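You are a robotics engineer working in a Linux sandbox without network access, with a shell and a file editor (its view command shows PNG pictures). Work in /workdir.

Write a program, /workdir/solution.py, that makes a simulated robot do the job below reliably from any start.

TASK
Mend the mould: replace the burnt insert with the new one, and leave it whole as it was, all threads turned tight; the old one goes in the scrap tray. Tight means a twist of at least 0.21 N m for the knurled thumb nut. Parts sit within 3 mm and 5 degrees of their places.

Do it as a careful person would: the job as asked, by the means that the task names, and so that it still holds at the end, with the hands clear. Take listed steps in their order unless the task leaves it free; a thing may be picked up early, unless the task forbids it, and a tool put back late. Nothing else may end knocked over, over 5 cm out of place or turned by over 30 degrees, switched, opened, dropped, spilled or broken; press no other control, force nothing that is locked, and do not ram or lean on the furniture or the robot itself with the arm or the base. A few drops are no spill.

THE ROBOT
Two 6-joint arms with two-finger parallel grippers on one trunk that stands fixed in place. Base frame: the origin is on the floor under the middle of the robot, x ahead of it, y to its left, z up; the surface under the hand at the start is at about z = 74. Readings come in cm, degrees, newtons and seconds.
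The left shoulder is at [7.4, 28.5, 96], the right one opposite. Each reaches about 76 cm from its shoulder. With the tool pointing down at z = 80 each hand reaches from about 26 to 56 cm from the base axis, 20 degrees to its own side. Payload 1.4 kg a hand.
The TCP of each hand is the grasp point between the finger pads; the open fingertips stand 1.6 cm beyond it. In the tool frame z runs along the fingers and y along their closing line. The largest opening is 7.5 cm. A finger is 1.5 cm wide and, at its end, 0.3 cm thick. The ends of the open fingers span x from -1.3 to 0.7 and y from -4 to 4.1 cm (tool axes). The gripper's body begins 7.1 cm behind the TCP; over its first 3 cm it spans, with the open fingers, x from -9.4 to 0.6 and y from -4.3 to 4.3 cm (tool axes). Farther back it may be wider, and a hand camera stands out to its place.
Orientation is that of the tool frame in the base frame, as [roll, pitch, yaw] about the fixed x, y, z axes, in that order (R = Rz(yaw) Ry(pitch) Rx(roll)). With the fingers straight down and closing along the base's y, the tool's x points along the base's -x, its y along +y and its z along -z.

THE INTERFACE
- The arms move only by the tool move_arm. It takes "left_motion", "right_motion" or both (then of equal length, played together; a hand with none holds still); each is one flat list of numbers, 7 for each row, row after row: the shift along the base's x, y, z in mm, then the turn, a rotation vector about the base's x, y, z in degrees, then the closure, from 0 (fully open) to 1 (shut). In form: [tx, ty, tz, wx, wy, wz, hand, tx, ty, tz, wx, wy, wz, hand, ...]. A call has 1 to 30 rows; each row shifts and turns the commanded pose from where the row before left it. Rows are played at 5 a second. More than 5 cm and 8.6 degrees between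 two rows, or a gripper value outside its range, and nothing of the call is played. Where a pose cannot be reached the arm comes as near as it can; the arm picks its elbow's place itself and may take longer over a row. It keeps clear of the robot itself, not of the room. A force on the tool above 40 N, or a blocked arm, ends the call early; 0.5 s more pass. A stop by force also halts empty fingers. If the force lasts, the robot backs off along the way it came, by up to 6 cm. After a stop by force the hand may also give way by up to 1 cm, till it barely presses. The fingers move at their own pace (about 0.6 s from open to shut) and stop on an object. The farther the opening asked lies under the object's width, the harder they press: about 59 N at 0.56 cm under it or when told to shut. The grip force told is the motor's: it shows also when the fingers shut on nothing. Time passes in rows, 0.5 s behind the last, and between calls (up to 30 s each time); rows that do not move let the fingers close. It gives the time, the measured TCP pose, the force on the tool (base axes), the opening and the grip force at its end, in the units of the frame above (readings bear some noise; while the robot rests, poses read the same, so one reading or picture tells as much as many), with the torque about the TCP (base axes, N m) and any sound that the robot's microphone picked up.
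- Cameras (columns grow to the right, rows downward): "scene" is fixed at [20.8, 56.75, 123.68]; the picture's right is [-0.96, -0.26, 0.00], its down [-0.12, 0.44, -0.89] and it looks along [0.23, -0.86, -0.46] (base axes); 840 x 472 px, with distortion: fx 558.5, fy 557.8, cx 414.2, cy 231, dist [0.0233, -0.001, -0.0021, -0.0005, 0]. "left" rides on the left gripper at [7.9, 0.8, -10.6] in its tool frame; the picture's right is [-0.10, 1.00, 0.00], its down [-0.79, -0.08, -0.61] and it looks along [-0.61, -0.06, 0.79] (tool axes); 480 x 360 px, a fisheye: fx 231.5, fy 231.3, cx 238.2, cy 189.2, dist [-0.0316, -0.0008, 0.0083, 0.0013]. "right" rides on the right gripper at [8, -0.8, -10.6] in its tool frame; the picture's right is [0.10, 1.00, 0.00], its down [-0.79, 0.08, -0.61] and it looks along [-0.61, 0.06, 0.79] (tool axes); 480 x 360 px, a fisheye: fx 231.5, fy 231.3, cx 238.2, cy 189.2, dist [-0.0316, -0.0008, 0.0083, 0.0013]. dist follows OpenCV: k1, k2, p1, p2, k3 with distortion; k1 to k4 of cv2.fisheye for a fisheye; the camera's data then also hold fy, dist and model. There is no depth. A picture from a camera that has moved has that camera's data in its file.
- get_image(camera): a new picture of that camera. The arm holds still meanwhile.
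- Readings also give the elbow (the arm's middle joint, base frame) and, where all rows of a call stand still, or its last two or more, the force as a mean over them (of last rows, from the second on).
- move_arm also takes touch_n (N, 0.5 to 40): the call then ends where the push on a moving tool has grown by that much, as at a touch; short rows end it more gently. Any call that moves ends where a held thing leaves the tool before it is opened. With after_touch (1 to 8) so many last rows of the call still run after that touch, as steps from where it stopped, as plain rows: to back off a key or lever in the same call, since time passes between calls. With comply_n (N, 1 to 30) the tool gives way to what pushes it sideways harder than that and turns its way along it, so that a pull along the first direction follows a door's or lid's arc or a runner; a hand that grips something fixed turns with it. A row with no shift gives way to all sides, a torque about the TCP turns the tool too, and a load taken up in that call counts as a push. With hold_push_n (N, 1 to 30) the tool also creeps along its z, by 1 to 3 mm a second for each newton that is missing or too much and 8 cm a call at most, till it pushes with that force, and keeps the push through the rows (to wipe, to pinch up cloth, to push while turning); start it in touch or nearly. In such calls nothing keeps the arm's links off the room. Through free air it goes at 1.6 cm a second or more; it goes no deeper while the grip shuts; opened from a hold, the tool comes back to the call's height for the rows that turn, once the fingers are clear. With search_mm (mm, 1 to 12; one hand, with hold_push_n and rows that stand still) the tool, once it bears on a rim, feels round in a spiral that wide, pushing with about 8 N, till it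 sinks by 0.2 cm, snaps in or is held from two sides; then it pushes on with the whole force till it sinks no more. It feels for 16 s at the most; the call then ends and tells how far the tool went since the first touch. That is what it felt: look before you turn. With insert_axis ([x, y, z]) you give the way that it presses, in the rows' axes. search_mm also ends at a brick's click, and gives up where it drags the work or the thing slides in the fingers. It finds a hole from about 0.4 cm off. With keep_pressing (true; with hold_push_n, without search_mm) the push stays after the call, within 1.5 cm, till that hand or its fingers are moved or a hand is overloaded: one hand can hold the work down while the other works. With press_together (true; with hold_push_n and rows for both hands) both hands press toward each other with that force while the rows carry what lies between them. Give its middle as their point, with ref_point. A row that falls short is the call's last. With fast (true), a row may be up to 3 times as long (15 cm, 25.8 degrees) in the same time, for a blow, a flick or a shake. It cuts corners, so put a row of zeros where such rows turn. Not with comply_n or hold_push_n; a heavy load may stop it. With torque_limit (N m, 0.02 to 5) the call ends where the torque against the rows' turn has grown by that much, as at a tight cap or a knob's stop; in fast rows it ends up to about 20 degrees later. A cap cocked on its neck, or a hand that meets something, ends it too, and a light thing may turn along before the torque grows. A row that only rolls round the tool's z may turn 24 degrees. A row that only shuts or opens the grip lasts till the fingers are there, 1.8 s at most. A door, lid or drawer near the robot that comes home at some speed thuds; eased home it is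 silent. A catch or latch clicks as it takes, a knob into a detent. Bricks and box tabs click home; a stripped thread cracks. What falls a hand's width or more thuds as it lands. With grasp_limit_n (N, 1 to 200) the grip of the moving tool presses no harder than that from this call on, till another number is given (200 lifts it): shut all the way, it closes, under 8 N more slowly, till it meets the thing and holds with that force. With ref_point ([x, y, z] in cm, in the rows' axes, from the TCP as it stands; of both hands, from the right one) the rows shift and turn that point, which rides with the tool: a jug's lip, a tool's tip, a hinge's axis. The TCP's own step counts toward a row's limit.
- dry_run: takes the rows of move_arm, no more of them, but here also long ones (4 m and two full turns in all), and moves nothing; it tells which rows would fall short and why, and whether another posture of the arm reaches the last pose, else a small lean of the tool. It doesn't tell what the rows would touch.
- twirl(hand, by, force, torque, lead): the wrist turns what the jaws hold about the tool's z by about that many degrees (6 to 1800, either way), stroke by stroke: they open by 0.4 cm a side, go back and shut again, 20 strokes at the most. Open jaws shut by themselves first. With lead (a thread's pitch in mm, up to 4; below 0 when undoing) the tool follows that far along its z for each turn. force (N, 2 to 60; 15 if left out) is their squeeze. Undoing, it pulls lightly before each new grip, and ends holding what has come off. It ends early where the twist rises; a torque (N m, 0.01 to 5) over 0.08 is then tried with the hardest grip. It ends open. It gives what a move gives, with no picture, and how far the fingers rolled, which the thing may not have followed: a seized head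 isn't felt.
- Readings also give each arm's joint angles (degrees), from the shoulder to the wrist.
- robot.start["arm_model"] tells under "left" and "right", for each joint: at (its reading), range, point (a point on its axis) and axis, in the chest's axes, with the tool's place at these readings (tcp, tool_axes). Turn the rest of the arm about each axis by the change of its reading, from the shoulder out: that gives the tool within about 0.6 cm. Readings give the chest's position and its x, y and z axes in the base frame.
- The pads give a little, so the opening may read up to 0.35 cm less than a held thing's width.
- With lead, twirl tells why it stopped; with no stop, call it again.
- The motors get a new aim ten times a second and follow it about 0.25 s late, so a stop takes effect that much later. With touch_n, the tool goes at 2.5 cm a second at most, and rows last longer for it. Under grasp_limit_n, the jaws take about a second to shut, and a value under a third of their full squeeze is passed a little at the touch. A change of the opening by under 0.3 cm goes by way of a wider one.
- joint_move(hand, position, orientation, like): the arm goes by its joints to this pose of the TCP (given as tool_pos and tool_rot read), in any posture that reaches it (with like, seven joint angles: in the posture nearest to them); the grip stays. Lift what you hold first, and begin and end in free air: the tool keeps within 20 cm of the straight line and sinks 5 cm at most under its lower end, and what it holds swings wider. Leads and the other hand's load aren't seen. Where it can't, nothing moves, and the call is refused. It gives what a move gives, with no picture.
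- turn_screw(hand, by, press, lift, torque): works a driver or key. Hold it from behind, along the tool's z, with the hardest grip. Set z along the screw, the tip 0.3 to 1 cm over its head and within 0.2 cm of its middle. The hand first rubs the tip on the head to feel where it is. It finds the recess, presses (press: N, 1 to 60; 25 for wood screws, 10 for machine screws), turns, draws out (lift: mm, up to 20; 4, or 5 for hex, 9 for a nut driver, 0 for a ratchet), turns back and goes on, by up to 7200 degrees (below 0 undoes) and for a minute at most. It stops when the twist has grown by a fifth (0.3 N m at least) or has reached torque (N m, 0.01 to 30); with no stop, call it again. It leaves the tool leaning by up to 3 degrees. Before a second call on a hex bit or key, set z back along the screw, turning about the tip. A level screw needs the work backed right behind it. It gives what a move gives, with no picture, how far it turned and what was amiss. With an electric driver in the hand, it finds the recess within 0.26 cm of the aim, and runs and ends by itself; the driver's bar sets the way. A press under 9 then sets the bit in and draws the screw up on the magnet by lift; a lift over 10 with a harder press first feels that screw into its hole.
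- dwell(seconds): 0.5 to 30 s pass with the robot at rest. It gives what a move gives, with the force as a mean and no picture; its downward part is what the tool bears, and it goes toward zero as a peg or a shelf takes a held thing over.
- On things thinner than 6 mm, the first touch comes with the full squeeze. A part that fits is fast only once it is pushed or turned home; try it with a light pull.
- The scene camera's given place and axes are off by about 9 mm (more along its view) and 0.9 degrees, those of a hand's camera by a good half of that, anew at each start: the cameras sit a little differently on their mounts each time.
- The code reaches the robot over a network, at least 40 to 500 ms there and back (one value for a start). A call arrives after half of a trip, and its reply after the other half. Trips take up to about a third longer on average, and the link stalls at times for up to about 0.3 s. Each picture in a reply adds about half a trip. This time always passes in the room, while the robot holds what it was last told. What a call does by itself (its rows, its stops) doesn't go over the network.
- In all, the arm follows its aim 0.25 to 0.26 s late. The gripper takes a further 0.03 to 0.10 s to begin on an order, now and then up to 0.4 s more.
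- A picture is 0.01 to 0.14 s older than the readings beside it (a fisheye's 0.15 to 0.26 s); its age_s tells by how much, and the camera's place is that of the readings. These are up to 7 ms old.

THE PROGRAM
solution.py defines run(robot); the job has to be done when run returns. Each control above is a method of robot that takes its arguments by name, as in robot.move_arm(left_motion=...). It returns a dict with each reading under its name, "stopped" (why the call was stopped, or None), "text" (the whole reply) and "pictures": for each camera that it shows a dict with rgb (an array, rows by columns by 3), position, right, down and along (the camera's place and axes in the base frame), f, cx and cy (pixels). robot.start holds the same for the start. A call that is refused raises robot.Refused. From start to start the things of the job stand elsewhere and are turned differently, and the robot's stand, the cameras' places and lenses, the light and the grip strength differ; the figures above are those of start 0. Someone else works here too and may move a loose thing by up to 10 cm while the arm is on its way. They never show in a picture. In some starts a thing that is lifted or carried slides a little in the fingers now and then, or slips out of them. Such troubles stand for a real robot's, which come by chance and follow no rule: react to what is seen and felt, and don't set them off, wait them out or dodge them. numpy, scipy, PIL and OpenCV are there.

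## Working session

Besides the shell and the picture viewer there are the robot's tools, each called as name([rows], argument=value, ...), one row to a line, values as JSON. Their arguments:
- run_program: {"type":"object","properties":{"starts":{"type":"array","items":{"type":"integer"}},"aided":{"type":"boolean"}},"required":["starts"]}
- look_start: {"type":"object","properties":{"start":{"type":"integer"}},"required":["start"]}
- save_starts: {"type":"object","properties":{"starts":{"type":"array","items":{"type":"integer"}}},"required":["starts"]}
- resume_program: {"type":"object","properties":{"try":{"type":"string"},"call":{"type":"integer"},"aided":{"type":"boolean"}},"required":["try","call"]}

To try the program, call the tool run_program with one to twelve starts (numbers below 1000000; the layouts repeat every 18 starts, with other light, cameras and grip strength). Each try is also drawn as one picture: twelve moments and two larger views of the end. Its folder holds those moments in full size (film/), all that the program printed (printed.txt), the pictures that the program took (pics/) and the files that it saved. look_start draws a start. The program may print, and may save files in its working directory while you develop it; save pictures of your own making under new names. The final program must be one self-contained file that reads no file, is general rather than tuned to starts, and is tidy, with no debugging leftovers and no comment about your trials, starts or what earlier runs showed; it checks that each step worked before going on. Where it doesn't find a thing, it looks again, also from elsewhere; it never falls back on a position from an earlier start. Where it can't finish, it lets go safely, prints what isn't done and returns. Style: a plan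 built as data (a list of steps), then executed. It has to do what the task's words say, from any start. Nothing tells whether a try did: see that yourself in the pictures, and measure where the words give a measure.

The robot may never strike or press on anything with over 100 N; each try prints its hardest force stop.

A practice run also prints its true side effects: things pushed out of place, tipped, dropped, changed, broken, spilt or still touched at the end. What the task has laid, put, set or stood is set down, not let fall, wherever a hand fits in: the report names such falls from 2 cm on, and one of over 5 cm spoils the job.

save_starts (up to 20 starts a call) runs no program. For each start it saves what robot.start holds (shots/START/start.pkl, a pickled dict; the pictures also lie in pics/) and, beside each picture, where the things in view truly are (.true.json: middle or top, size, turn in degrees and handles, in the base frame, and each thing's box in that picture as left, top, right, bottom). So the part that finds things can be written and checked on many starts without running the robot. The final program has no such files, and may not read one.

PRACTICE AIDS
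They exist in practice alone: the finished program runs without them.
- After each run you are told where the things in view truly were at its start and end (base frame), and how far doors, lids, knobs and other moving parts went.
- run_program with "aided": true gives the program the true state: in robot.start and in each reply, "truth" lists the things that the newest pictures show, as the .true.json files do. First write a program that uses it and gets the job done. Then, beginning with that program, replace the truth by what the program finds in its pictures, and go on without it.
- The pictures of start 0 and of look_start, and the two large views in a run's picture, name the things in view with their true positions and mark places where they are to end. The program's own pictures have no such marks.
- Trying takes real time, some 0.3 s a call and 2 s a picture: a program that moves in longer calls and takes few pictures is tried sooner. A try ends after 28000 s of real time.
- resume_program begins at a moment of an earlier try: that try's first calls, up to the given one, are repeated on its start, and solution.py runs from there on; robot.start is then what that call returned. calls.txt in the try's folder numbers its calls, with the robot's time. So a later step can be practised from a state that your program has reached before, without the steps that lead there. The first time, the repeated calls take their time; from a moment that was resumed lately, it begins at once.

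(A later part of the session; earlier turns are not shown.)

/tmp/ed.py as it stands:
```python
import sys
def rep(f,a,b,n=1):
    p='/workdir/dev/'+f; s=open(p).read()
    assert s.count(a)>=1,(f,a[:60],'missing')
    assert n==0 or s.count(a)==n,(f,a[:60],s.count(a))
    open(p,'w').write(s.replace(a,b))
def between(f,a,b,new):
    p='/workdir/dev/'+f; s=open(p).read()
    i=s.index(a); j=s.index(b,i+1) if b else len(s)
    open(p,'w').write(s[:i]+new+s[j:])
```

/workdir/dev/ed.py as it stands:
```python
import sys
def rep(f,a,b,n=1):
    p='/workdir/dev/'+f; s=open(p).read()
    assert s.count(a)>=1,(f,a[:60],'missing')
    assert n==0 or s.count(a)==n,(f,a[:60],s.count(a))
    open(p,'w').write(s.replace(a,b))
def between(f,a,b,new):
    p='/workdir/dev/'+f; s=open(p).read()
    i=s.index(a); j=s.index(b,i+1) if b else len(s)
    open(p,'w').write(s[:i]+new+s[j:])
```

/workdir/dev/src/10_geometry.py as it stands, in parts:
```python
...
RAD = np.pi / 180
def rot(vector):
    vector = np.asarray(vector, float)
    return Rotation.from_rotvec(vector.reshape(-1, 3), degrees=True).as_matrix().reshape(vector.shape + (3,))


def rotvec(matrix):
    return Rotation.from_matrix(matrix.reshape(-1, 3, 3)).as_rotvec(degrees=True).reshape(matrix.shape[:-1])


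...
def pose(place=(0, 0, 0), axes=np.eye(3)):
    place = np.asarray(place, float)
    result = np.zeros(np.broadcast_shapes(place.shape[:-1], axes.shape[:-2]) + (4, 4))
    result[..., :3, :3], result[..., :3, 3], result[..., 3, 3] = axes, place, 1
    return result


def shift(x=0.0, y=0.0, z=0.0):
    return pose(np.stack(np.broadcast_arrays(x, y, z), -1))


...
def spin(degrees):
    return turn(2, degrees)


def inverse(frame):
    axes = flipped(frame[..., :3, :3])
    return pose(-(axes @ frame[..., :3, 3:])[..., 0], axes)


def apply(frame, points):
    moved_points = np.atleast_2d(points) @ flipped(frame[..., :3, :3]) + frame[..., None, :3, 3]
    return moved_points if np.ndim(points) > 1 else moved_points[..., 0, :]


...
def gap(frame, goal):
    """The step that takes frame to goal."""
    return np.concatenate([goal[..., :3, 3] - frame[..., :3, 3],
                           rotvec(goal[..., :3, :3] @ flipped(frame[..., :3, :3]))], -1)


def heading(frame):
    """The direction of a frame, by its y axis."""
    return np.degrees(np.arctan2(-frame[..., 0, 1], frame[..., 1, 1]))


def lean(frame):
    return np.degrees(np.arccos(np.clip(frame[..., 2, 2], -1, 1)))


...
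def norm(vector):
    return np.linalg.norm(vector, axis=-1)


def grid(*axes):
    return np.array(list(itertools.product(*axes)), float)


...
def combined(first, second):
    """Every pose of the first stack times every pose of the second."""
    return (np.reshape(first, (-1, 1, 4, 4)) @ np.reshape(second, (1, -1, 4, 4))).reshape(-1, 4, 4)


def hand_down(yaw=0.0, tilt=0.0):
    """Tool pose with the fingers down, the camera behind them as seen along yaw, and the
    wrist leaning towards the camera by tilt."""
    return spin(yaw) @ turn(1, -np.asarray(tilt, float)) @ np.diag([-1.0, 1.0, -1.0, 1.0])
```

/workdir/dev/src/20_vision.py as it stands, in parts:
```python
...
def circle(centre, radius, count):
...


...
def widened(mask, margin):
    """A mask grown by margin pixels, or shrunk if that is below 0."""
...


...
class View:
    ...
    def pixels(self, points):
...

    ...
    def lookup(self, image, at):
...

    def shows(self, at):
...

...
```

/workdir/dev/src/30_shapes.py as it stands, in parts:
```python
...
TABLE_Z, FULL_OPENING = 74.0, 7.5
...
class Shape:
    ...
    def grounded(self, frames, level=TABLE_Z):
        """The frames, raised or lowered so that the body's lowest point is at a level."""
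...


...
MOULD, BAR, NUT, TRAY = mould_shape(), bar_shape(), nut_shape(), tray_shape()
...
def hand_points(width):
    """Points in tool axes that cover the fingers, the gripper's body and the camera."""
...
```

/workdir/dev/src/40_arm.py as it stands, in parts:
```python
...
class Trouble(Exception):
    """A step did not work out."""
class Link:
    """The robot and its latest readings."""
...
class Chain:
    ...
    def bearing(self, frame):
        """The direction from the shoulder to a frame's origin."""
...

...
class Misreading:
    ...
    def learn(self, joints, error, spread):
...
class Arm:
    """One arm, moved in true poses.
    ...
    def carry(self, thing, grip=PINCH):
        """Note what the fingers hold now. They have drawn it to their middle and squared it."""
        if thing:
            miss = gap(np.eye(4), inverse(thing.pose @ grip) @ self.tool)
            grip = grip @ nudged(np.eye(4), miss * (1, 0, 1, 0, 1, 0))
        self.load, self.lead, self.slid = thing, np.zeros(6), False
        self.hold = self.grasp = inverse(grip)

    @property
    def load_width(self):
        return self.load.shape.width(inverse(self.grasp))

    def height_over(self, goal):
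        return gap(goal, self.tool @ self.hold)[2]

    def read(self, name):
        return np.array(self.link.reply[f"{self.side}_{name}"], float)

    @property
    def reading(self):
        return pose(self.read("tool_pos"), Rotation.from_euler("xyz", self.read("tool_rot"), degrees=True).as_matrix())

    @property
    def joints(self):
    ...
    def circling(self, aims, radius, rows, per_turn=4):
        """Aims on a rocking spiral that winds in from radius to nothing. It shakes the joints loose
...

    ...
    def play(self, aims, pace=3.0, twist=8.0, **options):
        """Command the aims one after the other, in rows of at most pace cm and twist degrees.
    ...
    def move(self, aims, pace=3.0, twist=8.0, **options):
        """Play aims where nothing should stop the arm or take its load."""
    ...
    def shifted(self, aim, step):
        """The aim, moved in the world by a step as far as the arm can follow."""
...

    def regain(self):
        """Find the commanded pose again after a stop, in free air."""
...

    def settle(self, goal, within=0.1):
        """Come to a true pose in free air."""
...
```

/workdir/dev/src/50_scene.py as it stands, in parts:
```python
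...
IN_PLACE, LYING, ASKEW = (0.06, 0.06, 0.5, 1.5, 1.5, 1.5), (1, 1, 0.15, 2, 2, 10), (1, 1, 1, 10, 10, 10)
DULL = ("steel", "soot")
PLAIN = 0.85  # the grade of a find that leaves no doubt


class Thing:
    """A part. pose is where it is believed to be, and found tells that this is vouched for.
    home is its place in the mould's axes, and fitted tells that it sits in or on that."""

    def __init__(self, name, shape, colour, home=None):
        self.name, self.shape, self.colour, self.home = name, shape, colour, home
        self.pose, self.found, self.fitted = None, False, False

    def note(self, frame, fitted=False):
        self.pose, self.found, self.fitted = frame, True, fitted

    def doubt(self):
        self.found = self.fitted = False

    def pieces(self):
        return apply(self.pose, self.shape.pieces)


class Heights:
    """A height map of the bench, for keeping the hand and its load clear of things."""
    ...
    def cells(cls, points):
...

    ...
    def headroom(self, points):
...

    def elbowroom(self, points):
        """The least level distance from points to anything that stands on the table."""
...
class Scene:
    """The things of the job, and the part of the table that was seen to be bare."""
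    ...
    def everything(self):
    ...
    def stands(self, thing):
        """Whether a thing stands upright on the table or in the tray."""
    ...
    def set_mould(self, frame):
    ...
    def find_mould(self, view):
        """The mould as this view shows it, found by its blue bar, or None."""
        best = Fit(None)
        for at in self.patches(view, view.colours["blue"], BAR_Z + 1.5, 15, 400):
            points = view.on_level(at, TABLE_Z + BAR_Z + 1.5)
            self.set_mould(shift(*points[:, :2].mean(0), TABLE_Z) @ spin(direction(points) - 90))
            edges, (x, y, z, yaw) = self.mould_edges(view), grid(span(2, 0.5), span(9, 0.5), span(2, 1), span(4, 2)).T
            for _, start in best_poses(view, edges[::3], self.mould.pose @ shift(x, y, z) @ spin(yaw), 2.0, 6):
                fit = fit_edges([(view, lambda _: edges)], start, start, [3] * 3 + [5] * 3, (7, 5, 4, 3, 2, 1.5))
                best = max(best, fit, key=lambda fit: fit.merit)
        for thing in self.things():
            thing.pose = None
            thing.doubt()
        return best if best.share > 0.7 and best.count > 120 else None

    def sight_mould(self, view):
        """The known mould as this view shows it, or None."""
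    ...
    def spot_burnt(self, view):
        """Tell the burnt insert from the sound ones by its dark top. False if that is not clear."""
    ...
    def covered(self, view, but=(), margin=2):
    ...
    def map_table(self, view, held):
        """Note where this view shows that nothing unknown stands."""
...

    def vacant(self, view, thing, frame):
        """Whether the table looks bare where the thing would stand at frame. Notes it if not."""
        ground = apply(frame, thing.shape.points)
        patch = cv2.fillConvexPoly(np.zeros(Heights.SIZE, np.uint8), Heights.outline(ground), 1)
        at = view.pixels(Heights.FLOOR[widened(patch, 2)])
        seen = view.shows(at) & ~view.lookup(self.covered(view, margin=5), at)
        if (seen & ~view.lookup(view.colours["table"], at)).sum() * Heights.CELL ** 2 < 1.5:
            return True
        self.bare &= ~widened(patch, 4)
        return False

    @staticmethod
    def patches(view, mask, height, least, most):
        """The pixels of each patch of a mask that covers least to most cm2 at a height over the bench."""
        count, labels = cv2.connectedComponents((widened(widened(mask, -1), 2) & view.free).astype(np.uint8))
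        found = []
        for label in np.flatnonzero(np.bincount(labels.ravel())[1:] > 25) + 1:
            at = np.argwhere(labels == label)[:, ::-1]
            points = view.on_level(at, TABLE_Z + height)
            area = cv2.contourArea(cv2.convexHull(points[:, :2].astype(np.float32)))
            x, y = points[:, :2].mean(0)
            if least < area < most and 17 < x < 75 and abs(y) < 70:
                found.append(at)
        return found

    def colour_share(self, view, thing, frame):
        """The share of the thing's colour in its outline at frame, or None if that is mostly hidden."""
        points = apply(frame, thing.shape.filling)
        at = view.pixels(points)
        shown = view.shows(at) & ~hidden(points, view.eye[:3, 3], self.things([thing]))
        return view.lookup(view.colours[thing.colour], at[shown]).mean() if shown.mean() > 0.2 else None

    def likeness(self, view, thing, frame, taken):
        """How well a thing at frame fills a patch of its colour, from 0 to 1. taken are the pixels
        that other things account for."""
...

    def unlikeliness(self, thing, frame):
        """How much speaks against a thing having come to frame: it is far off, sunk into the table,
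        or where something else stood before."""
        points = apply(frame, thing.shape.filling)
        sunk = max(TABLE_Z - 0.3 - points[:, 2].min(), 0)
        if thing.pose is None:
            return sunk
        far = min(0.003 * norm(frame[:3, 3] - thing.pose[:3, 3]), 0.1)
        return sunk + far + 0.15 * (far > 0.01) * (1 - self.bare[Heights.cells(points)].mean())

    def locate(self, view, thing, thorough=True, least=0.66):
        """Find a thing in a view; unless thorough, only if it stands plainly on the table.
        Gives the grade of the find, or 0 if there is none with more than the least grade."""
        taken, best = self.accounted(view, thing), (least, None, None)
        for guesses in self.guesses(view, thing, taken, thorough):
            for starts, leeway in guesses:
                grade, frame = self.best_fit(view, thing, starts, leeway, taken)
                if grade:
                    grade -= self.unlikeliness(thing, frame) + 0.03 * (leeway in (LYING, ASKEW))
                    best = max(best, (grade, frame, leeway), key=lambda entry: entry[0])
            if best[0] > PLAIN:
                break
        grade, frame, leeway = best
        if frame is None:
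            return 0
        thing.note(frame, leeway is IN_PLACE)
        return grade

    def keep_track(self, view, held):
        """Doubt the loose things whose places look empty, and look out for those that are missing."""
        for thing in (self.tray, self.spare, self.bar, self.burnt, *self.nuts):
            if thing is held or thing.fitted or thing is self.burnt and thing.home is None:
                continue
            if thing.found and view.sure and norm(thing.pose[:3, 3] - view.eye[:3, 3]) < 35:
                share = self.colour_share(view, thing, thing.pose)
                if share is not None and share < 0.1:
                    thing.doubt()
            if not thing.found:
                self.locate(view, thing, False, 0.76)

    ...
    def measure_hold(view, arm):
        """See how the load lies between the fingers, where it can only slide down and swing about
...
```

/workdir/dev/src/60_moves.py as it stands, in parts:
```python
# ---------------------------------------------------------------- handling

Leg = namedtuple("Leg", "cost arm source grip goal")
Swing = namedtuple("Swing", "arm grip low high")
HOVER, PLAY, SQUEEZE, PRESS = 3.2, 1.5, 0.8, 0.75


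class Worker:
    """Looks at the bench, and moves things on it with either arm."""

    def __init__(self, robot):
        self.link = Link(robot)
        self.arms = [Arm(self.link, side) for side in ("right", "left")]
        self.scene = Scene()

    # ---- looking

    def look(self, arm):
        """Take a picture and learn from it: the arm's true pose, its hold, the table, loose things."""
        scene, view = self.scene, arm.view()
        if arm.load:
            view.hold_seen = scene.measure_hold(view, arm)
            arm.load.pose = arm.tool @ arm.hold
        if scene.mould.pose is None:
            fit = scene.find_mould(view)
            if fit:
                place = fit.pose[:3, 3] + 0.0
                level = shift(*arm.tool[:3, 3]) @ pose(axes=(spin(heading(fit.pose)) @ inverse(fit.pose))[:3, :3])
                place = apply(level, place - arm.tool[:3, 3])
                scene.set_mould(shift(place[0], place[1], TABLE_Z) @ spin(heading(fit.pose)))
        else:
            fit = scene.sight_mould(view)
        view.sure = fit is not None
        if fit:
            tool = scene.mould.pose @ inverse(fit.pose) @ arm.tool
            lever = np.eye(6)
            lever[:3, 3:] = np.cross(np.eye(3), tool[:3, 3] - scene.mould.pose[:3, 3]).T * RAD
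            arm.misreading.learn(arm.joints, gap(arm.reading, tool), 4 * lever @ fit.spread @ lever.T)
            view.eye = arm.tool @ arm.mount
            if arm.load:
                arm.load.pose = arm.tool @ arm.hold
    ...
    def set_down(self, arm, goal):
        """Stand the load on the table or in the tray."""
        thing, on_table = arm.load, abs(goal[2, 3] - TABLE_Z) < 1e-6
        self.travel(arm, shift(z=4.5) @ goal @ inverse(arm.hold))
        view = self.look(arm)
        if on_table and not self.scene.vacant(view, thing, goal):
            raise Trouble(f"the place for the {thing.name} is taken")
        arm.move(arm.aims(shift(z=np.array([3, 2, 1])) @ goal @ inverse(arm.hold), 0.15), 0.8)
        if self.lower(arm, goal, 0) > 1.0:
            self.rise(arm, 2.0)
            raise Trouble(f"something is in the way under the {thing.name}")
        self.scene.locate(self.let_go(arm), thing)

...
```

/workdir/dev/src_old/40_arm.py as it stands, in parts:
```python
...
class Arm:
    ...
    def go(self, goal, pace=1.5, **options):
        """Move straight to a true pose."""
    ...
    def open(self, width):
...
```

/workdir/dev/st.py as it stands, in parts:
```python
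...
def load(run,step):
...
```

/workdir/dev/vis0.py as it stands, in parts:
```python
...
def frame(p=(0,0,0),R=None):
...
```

View /tmp/s.png

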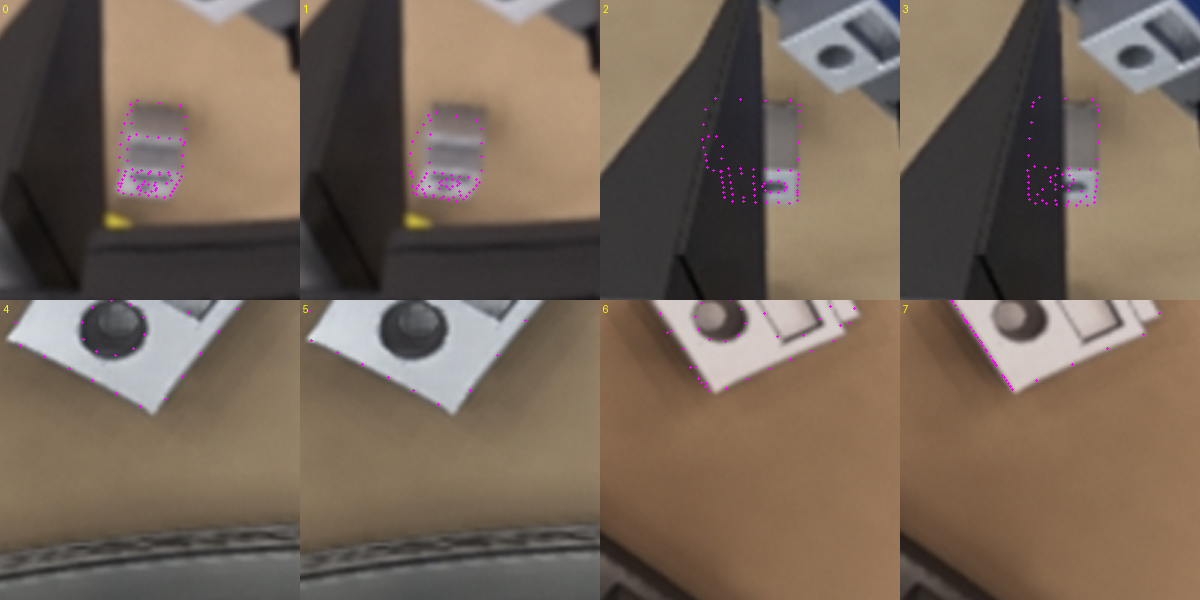

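```bash
cd /workdir/dev; cat > /tmp/e4.py <<'E'
from ed import *
f='src/50_scene.py'
between(f,'class Thing:','    def pieces(','''class Thing:
    """A part. pose is where it is believed to be, and grade, from 0 to 1, how well that is vouched
    for. home is its place in the mould's axes, and fitted tells that it sits in or on that."""

    def __init__(self, name, shape, colour, home=None):
        self.name, self.shape, self.colour, self.home = name, shape, colour, home
        self.pose, self.grade, self.fitted = None, 0.0, False

    @property
    def found(self):
        return self.grade > 0

    def note(self, frame, fitted=False, grade=1.0):
        self.pose, self.fitted, self.grade = frame, fitted, grade

    def doubt(self):
        self.note(self.pose, grade=0.0)

''')
rep(f,'''            thing.pose = None
            thing.doubt()
''','''            thing.note(None, grade=0.0)
''')
between(f,'    def unlikeliness(','    def locate(','''    def unlikeliness(self, view, thing, frame):
        """How much speaks against a thing being at frame: it is partly out of view, sunk into the
        table, far from its last place, or where something else stood before."""
        points = apply(frame, thing.shape.filling)
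        against = 0.4 * max(0.8 - view.shows(view.pixels(points)).mean(), 0) + max(TABLE_Z - 0.3 - points[:, 2].min(), 0)
        way = 0 if thing.pose is None else norm(frame[:3, 3] - thing.pose[:3, 3])
        return against + min(0.003 * way, 0.1) + 0.15 * (way > 4) * (1 - self.bare[Heights.cells(points)].mean())

''')
rep(f,'self.unlikeliness(thing, frame)','self.unlikeliness(view, thing, frame)')
rep(f,'least=0.66):','least=FAIR):')
rep(f,'''        Gives the grade of the find, or 0 if there is none with more than the least grade."""''','''        True if it is seen with more than the least grade."""''')
rep(f,'''        if frame is None:
            return 0
        thing.note(frame, leeway is IN_PLACE)
        return grade
''','''        if frame is not None:
            thing.note(frame, leeway is IN_PLACE, grade)
        return frame is not None
''')
rep(f,'PLAIN = 0.85  # the grade of a find that leaves no doubt\n','FAIR, PLAIN = 0.7, 0.85  # the grades of a find that counts, and of one that leaves no doubt\n')
rep(f,'''            if not thing.found:
                self.locate(view, thing, False, 0.76)''','''            if thing.grade < PLAIN:
                self.locate(view, thing, False, max(thing.grade, FAIR + 0.05))''')
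rep(f,'and look out for those that are missing."""','and look out for those not plainly seen."""')
rep(f,'''        if thing.home is None''','''        if thing.home is None''',0) if 0 else None

open('/workdir/dev/src/60_moves.py','w').write('''# ---------------------------------------------------------------- handling

Leg = namedtuple("Leg", "cost arm source grip goal")
NO_LEG = Leg(np.inf, None, None, None, None)
HOVER, PLAY, SQUEEZE, PRESS = 3.2, 1.5, 0.8, 0.75


def aloft(tool, height):
    """The shift that draws a tool up between whatever lies beside its open fingers."""
    up = np.array([0, 0, 1]) - tool[2, 1] * tool[:3, 1]
    return shift(*np.multiply.outer(up / norm(up), height))


class Worker:
    """Looks at the bench, and moves things on it with either arm."""

    def __init__(self, robot):
        self.link = Link(robot)
        self.arms = [Arm(self.link, side) for side in ("right", "left")]
        self.scene = Scene()

    # ---- moving the arms

    def travel(self, arm, goal):
        """Go to a pose on a way that keeps the hand and its load above everything."""
        start = arm.tool
        yaws = [arm.chain.bearing(frame) + arm.chain.roll(frame) for frame in (start, goal)]
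        first, last = (spin(-yaw)[:3, :3] @ frame[:3, :3] for yaw, frame in zip(yaws, (start, goal)))
        tilting, way = rotvec(last @ first.T), goal[:3, 3] - start[:3, 3]
        count = int(max(norm(way), (abs(yaws[1] - yaws[0]) + norm(tilting)) / 2.5, 1))
        steps = np.arange(count + 1)
        share = steps[:, None] / count
        path = shift(*(start[:3, 3] + share * way).T) @ spin(yaws[0] + share[:, 0] * (yaws[1] - yaws[0]))
        path = path @ pose(axes=rot(share * tilting) @ first)
        if self.scene.bare.any():
            room = self.scene.heights([arm.load], 1.5, 1.5 if arm.load else 3.5).headroom(apply(path, arm.outline))
            needed = np.minimum(path[:, 2, 3] - room + 1.6, TABLE_Z + 22)
            ramps = needed - 0.8 * np.maximum(np.abs(steps[:, None] - steps) - 2, 0)
            path[:, 2, 3] = np.maximum(path[:, 2, 3], ramps.max(1))
        arm.move(arm.aims([*path[:-1:2 if arm.load else 3], path[-1], goal]), 2.6 if arm.load else 4.0)

    def rest(self, arm):
        goal = shift(27, 34 * arm.outward, TABLE_Z + 24) @ hand_down()
        if norm(gap(arm.tool, goal)[:3]) > 4:
            self.travel(arm, goal)

    def make_way(self, arm):
        for other in self.arms:
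            if other is not arm:
                self.rest(other)

    # ---- looking

    def look(self, arm, bearing=False):
        """Take a picture and learn from it: the arm's true pose, the table, loose things, and how
        its load is held unless that is bearing on something."""
        scene, view = self.scene, arm.view()
        if arm.load:
            view.hold_seen = not bearing and scene.measure_hold(view, arm)
            arm.load.pose = arm.tool @ arm.hold
        fit = scene.sight_mould(view) if scene.mould.found else scene.find_mould(view)
        view.sure = fit is not None
        if fit:
            if not scene.mould.found:
                levelling = pose(axes=(spin(heading(fit.pose)) @ inverse(fit.pose))[:3, :3])
                x, y, _ = arm.tool[:3, 3] + apply(levelling, fit.pose[:3, 3] - arm.tool[:3, 3])
                scene.set_mould(shift(x, y, TABLE_Z) @ spin(heading(fit.pose)))
            tool = scene.mould.pose @ inverse(fit.pose) @ arm.tool
            lever = np.eye(6)
            lever[:3, 3:] = np.cross(np.eye(3), tool[:3, 3] - scene.mould.pose[:3, 3]).T * RAD
            arm.misreading.learn(arm.joints, gap(arm.reading, tool), 4 * lever @ fit.spread @ lever.T)
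            view.eye = arm.tool @ arm.mount
            if arm.load:
                arm.load.pose = arm.tool @ arm.hold
            if scene.burnt.home is None:
                scene.spot_burnt(view)
        if arm.misreading.seen:
            scene.keep_track(view, arm.load)
            scene.map_table(view, arm.load)
        return view

    def look_from(self, arm, goal):
        self.make_way(arm)
        if arm.opening < FULL_OPENING:
            arm.move([FULL_OPENING])
        self.travel(arm, goal)
        return self.look(arm)

    def outlooks(self):
        """Poses from which the hands see the whole bench."""
        spots = ((44, 12, 20, 8), (34, 8, 15, -5), (28, 30, 0, -12), (42, 44, 0, 0), (52, 28, 0, 15))
        return [(arm, shift(x, y * arm.outward, TABLE_Z + 22) @ hand_down(-yaw * arm.outward, tilt))
                for arm in self.arms for x, y, yaw, tilt in spots]

    def viewpoint(self, thing, back, height, aside):
        """A hand and its pose for looking at a thing from nearby, or None."""
        place, options = shift(*thing.pose[:2, 3], TABLE_Z + height), []
        for arm, tilt in itertools.product(self.arms, (12, 25)):
            goal = place @ spin(arm.chain.bearing(place) + aside) @ shift(-back) @ hand_down(0, tilt)
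            room = self.scene.heights([], 1.0).headroom(apply(goal, hand_points(FULL_OPENING)))
            goal = shift(z=max(2.0 - room, 0)) @ goal
            cost = arm.strain(goal[None])[0] + 0.4 * (tilt + norm(gap(arm.tool, goal)[:3]))
            if cost < np.inf and room > -8:
                options.append((cost, arm, goal))
        return min(options, key=lambda option: option[0])[1:] if options else None

    def inspect(self, thing):
        """Look at where a thing is believed to be from some sides, till it is seen well enough."""
        if thing.grade < PLAIN:
            thing.doubt()
        for count, spot in enumerate(((4, 13, 0), (1, 15, 50), (1, 15, -50), (10, 17, 0))):
            if thing.pose is None or thing.grade >= PLAIN - 0.03 * count:
                return
            viewpoint = self.viewpoint(thing, *spot)
            if viewpoint:
                view = self.look_from(*viewpoint)
                if thing.grade < PLAIN:
                    self.scene.locate(view, thing, least=max(thing.grade, FAIR))

    def find(self, thing):
        """Make sure where a thing is: look round its last place, then all over the bench."""
        self.inspect(thing)
        for arm, goal in self.outlooks():
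            if not thing.found:
                view = self.look_from(arm, goal)
                if thing.found or self.scene.locate(view, thing):
                    self.inspect(thing)
        if not thing.found:
            raise Trouble(f"the {thing.name} is nowhere to be seen")

    # ---- choosing hands, grips and places

    def effort(self, arm, thing, frames, grips):
        """How awkward each grip is with the thing at each frame; infinite where it cannot be done."""
        tools = combined(frames, grips)
        effort, free = np.full(len(tools), np.inf), np.flatnonzero(lean(tools) > 125)
        points, heights = hand_points(thing.shape.width(grips[0]) + PLAY), self.scene.heights([thing], 0.25)
        free = free[heights.headroom(apply(tools[free], points)) > 0.1]
        if len(free):
            strain = np.maximum(arm.strain(tools[free]), 0.6 * arm.strain(shift(z=HOVER + 1) @ tools[free]))
            tilt, roll = np.degrees(np.arcsin(tools[free, 2, :2])).T
            effort[free] = strain + 0.15 * np.abs(tilt + 8) + 0.2 * np.abs(roll)
        return effort.reshape(-1, len(grips))

    def parking(self, thing, near, turns, count=40):
        """Bare places on the table for a thing in some turns, with the cost of each: roomy and near
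        is best, and nuts keep out of the bar's way."""
        places = shift(*grid(np.arange(26, 60, 2), np.arange(-50, 41, 2)).T)
        frames = combined(places, thing.shape.grounded(turns))
        room = self.scene.heights([thing], 0).elbowroom(apply(frames, thing.shape.points))
        cost = 0.25 * norm(frames[:, :2, 3] - near[:2, 3]) + 2.5 * np.maximum(4.5 - room, 0)
        if thing.shape is NUT:
            cost += 8 * (np.abs(apply(inverse(self.scene.mould.pose), frames[:, :3, 3])[:, 1]) < 20)
        order = [i for i in np.argsort(cost) if room[i] > 1.2][:count * len(turns)]
        return frames[order], cost[order]

    def best_leg(self, thing, arms, grips, goals, costs):
        """The easiest way for one of the arms to take a thing to one of the goals with one grip."""
        best, sources = NO_LEG, thing.pose @ thing.shape.alike
        for arm in arms if len(goals) else ():
            taking = self.effort(arm, thing, sources, grips) + 0.02 * np.abs(heading(thing.shape.alike))[:, None]
            usable = np.flatnonzero(np.isfinite(taking).any(0))
            if len(usable):
                total = taking.min(0)[usable] + self.effort(arm, thing, goals, grips[usable]) + np.c_[costs]
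                goal, grip = np.unravel_index(total.argmin(), total.shape)
                if total[goal, grip] < best.cost:
                    source = sources[taking[:, usable[grip]].argmin()]
                    best = Leg(total[goal, grip], arm, source, grips[usable[grip]], goals[goal])
        return best

    def route(self, thing, goals, costs, arms, grips):
        """The next leg that takes a thing to one of the goals, and whether it gets there: it may
        end on the table instead, where another hand or grip can go on."""
        direct, relay = self.best_leg(thing, arms, grips, goals, costs), NO_LEG
        if direct.cost > 22:
            stops, effort = self.parking(thing, (thing.pose + goals[0]) / 2, spin(np.arange(0, 360, 30)), 60)
            onward = [self.effort(arm, thing, stops, grips) + self.effort(arm, thing, goals, grips).min(0)
                      for arm in arms]
            relay = self.best_leg(thing, self.arms, thing.shape.grips, stops, effort + np.min(onward, (0, 2)) + 10)
        if min(direct.cost, relay.cost) == np.inf:
            thing.doubt()
            raise Trouble(f"no hand can move the {thing.name} from where it is")
        return (direct, True) if direct.cost <= relay.cost else (relay, False)

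    def righting(self, thing):
        """The leg that takes a thing to the table, as near to upright as one grip can get it."""
        shape, yaws = thing.shape, spin(heading(thing.pose) + np.arange(0, 360, 20))
        choices = [[shape.grips]] * bool(lean(thing.pose) < 4) + [shape.odd_grips]
        for stage, stacks in itertools.product(shape.stages, choices):
            frames, costs = self.parking(thing, thing.pose, combined(yaws, stage), 25 // len(stage))
            costs += 0.03 * norm(gap(thing.pose, frames)[:, 3:])
            leg = min((self.best_leg(thing, self.arms, grips, frames, costs) for grips in stacks), key=lambda leg: leg.cost)
            if leg.cost < np.inf:
                return leg
        thing.doubt()
        raise Trouble(f"no hand can take the {thing.name} from where it lies")

    # ---- taking

    def approach(self, arm, thing, grip):
        """Bring the open fingers round a thing, looking at it from just above first."""
        self.make_way(arm)
        arm.move([thing.shape.width(grip) + PLAY])
        planned, up = thing.pose, aloft(thing.pose @ grip, np.linspace(HOVER, 0, 9))
        self.travel(arm, up[0] @ planned @ grip)
        for attempt in range(5):
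            if attempt:
                arm.settle(up[0] @ thing.pose @ grip)
            view = self.look(arm)
            if not thing.fitted:
                self.check_place(view, thing, planned)
            miss = gap(arm.tool, up[0] @ thing.pose @ grip)
            allowed = 1 if thing.fitted or self.scene.stands(thing) else 3
            if attempt and norm(miss[:2]) < 0.18 * allowed and norm(miss[3:]) < allowed:
                break
        down = arm.aims(up @ thing.pose @ grip)
        arm.move([*down, *arm.circling(down[-1], 0.25, 8)], 0.6)
        if norm(gap(arm.tool, thing.pose @ grip)[:3]) > 0.6:
            thing.doubt()
            raise Trouble(f"the fingers met something on the way down to the {thing.name}")

    def check_place(self, view, thing, planned):
        """See that a loose thing is still about at the planned pose, and note its exact one."""
        if not self.scene.locate(view, thing):
            thing.doubt()
            raise Trouble(f"the {thing.name} is not where it was")
        alike = thing.pose @ (spin(np.arange(360)) if thing.shape is NUT else thing.shape.alike)
        changes = gap(planned, alike)
        nearest = norm(changes[:, 3:]).argmin()
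        thing.pose = alike[nearest]
        if norm(changes[nearest, :3]) > 2.5 or norm(changes[nearest, 3:]) > 15:
            raise Trouble(f"the {thing.name} lies otherwise than it was seen before")

    def clasp(self, arm, thing, grip, squeeze=SQUEEZE):
        width = thing.shape.width(grip)
        arm.move([width - squeeze])
        if abs(arm.width + 0.05 - width) > 0.33:
            thing.doubt()
            raise Trouble(f"the fingers did not close on the {thing.name}")

    def lift(self, arm, thing, grip, height):
        """Draw the clasped thing straight up. False, and back down, if it stays where it is."""
        start, level = arm.aim, arm.reading[2, 3]
        arm.carry(thing, grip)
        up = arm.aims(shift(z=np.linspace(0, height, 7)) @ thing.pose @ grip)
        arm.move([*arm.circling(up, 0.15, 6), *arm.circling(up[-1], 0.2, 4)], 0.8)
        if arm.reading[2, 3] - level < 0.4 * height:
            arm.move([start], 0.8)
            arm.carry(None)
            return False
        thing.note(arm.tool @ arm.hold)
        self.look(arm)
        return True

    def take(self, thing, leg):
        thing.pose = leg.source
        self.approach(leg.arm, thing, leg.grip)
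        self.clasp(leg.arm, thing, leg.grip)
        if not self.lift(leg.arm, thing, leg.grip, 3.6 if thing.fitted else 2.8):
            thing.doubt()
            raise Trouble(f"the {thing.name} does not come up")

    def stand_up(self, thing):
        """See to it that a thing stands upright on the table."""
        for _ in range(4):
            self.find(thing)
            if self.scene.stands(thing):
                return
            leg = self.righting(thing)
            self.take(thing, leg)
            self.set_down(leg.arm, leg.goal)
        raise Trouble(f"the {thing.name} does not stay upright")

    def fetch(self, thing, goals, costs, arms, grips):
        """Get a thing into a hand that can take it to one of the goals. Gives that leg."""
        for _ in range(4):
            self.find(thing)
            if not thing.fitted:
                self.stand_up(thing)
            leg, direct = self.route(thing, goals, costs, arms, grips)
            self.take(thing, leg)
            if direct:
                return leg
            self.set_down(leg.arm, leg.goal)
        raise Trouble(f"the {thing.name} cannot be brought within reach")

    # ---- putting

    def lower(self, arm, goal, level):
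        """Lower the load till it bears, which it should do level cm above its pose goal.
        Tells how high it stays."""
        height = arm.height_over(goal)
        for _ in range(8):
            level = min(level, height) - 0.55
            aims = arm.aims(shift(z=np.linspace(height, level, 7)) @ goal @ inverse(arm.hold), 0.15)
            arm.move(arm.circling(aims, 0.2, 6), 0.8)
            height = arm.height_over(goal)
            if height > level + 0.28:
                return height
            level = max(height - 0.6, 0)
        raise Trouble(f"nothing bears the {arm.load.name}")

    def wiggle(self, arm, goal, radius):
        """Press the load on where it bears, circling, and follow it down if it sinks."""
        height = arm.height_over(goal)
        aim = arm.aims(shift(z=height) @ goal @ inverse(arm.hold), PRESS)
        arm.move(arm.circling(aim, radius, int(30 * radius), 6), 0.8)
        if 0.2 < arm.height_over(goal) < height - 0.25:
            self.lower(arm, goal, arm.height_over(goal) - 0.3)

    def open_up(self, arm, opening):
        """Stop pressing, open the fingers and draw them out."""
        arm.carry(None)
        arm.move([arm.reading, opening, arm.shifted(arm.reading, aloft(arm.tool, HOVER))], 1.0)

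    def let_go(self, arm):
        """Release the load, which has then to be seen anew."""
        arm.load.note(arm.tool @ arm.hold, grade=0.0)
        self.open_up(arm, arm.load_width + PLAY)

    def set_down(self, arm, goal):
        """Put the load down on the table or in the tray, by touch."""
        thing, on_table = arm.load, apply(goal, arm.load.shape.points)[:, 2].min() < TABLE_Z + 0.1
        self.travel(arm, shift(z=3.5) @ goal @ inverse(arm.hold))
        view = self.look(arm)
        if on_table and not self.scene.vacant(view, thing, goal):
            raise Trouble(f"the place for the {thing.name} is taken")
        arm.move(arm.aims(shift(z=np.array([3, 2, 1])) @ goal @ inverse(arm.hold), 0.15), 0.8)
        if self.lower(arm, goal, 0) > 1.0:
            self.scene.shun(thing, goal)
            raise Trouble(f"something is in the way under the {thing.name}")
        self.let_go(arm)
        view = self.look(arm)
        if thing.grade < PLAIN:
            self.scene.locate(view, thing)

    def hover(self, arm, goal):
        """Hold the load at a pose, checked with the camera."""
        for _ in range(4):
            arm.settle(goal @ inverse(arm.hold))
            view = self.look(arm)
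            miss = gap(arm.load.pose, goal)
            if norm(miss[:2]) < 0.13 and abs(miss[2]) < 0.25 and norm(miss[3:]) < 0.8:
                break
        if not (view.sure and view.hold_seen):
            raise Trouble(f"the {arm.load.name} cannot be seen well enough in the fingers")

    def work_in(self, arm, goal, depth):
        """Wiggle the load for as long as it gets on. True once it is less than depth above goal."""
        lowest, radii = arm.height_over(goal), [0.45, 0.7, 0.55]
        for radius in radii:
            self.wiggle(arm, goal, radius)
            self.look(arm, bearing=True)
            height = arm.height_over(goal)
            if height < depth:
                return True
            if height < lowest - 0.15:
                lowest = height
                radii.append(0.5)
        return False

    def seat(self, arm, goal, entry):
        """Work the load into its place; entry is how much higher it stays if it misses that.
        Each miss corrects the aim, and later tries feel round about."""
        thing, correction, depth = arm.load, np.zeros(2), 0.1 + 0.16 * entry
        self.travel(arm, shift(z=entry + 1.8) @ goal @ inverse(arm.hold))
        self.look(arm)
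        for aside in [(0, 0)] * 2 + list(circle((0, 0, 0), 0.18, 4)[:, :2]):
            if thing.shape is NUT and arm.slid:
                raise Trouble(f"the {thing.name} has slid in the fingers")
            target = shift(*aside) @ goal
            self.hover(arm, shift(z=entry + 0.55) @ target)
            self.lower(arm, shift(*correction) @ target, entry)
            self.look(arm, bearing=True)
            miss = gap(thing.pose, target)
            if -miss[2] < depth and norm(miss[:2]) < 0.25 + 0.1 * entry or self.work_in(arm, target, depth):
                if norm(gap(thing.pose, goal)[:2]) < 0.25 + 0.3 * entry:
                    return
            correction = np.clip(correction + 0.6 * miss[:2], -0.4, 0.4)
            arm.move(arm.aims(shift(z=entry + 0.9) @ target @ inverse(arm.hold)), 0.6)
        raise Trouble(f"the {thing.name} does not go into its place")

    def park(self, arm):
        """Stand the load on a bare place nearby."""
        thing, now = arm.load, arm.tool @ arm.hold
        for stage, count in itertools.product([*thing.shape.stages, pose(axes=now[:3, :3])[None]], (30, 300)):
            frames, costs = self.parking(thing, now, combined(spin(np.arange(0, 360, 15)), stage), count // len(stage))
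            costs += self.effort(arm, thing, frames, inverse(arm.hold)[None])[:, 0] + 0.02 * norm(gap(now, frames)[:, 3:])
            if np.isfinite(costs).any():
                return self.set_down(arm, frames[costs.argmin()])
        raise Trouble(f"there is no room for the {thing.name}")

    # ---- after a trouble

    def recover(self):
        """Get both hands free and clear, and set down what they hold."""
        for arm in self.arms:
            if arm.load and arm.load.fitted:
                arm.play(arm.aims(arm.load.pose @ inverse(arm.hold)), 0.6)
                self.let_go(arm)
            room = self.scene.heights([arm.load], 1.0).headroom(apply(arm.tool, arm.outline))
            if room < 1.5 and arm.load:
                arm.move([arm.shifted(arm.aim, shift(z=HOVER))], 0.8)
            elif room < 1.5:
                self.open_up(arm, arm.width + 1.0 if arm.opening < arm.width - 0.2 else arm.opening)
            arm.regain()
            if arm.load:
                self.park(arm)

    def abandon(self):
        """As a last resort, lower each load right where it is till it bears, and let go."""
        for arm in self.arms:
            if arm.load:
                height = apply(arm.tool @ arm.hold, arm.load.shape.points)[:, 2].min() - TABLE_Z
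                arm.play([arm.shifted(arm.aim, shift(z=-height - 0.5))], 0.5, touch_n=10)
                self.let_go(arm)
''')
rep('src/40_arm.py','''    @property
    def load_width(self):''','''    @property
    def outline(self):
        """Points in tool axes that cover the hand and its load."""
        points = hand_points(max(self.opening, self.width))
        return np.vstack([points, apply(self.hold, self.load.shape.points)]) if self.load else points

    @property
    def load_width(self):''')
between(f,'    def vacant(','    @staticmethod\n    def patches','''    @staticmethod
    def footprint(thing, frame, margin):
        outline = Heights.outline(apply(frame, thing.shape.points))
        return widened(cv2.fillConvexPoly(np.zeros(Heights.SIZE, np.uint8), outline, 1), margin)

    def shun(self, thing, frame):
        """Note that the table is not bare where the thing would stand at frame."""
        self.bare &= ~self.footprint(thing, frame, 4)

    def vacant(self, view, thing, frame):
        """Whether the table looks bare where the thing would stand at frame."""
        at = view.pixels(Heights.FLOOR[self.footprint(thing, frame, 2)])
        seen = view.shows(at) & ~view.lookup(self.covered(view, margin=5), at)
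        return (seen & ~view.lookup(view.colours["table"], at)).sum() * Heights.CELL ** 2 < 1.5

''')
rep('src/60_moves.py','''not self.scene.vacant(view, thing, goal):
''','''not self.scene.vacant(view, thing, goal):
            self.scene.shun(thing, goal)
''')
E
PYTHONPATH=.:$PYTHONPATH python3 /tmp/e4.py
```

```text
(no output)
```

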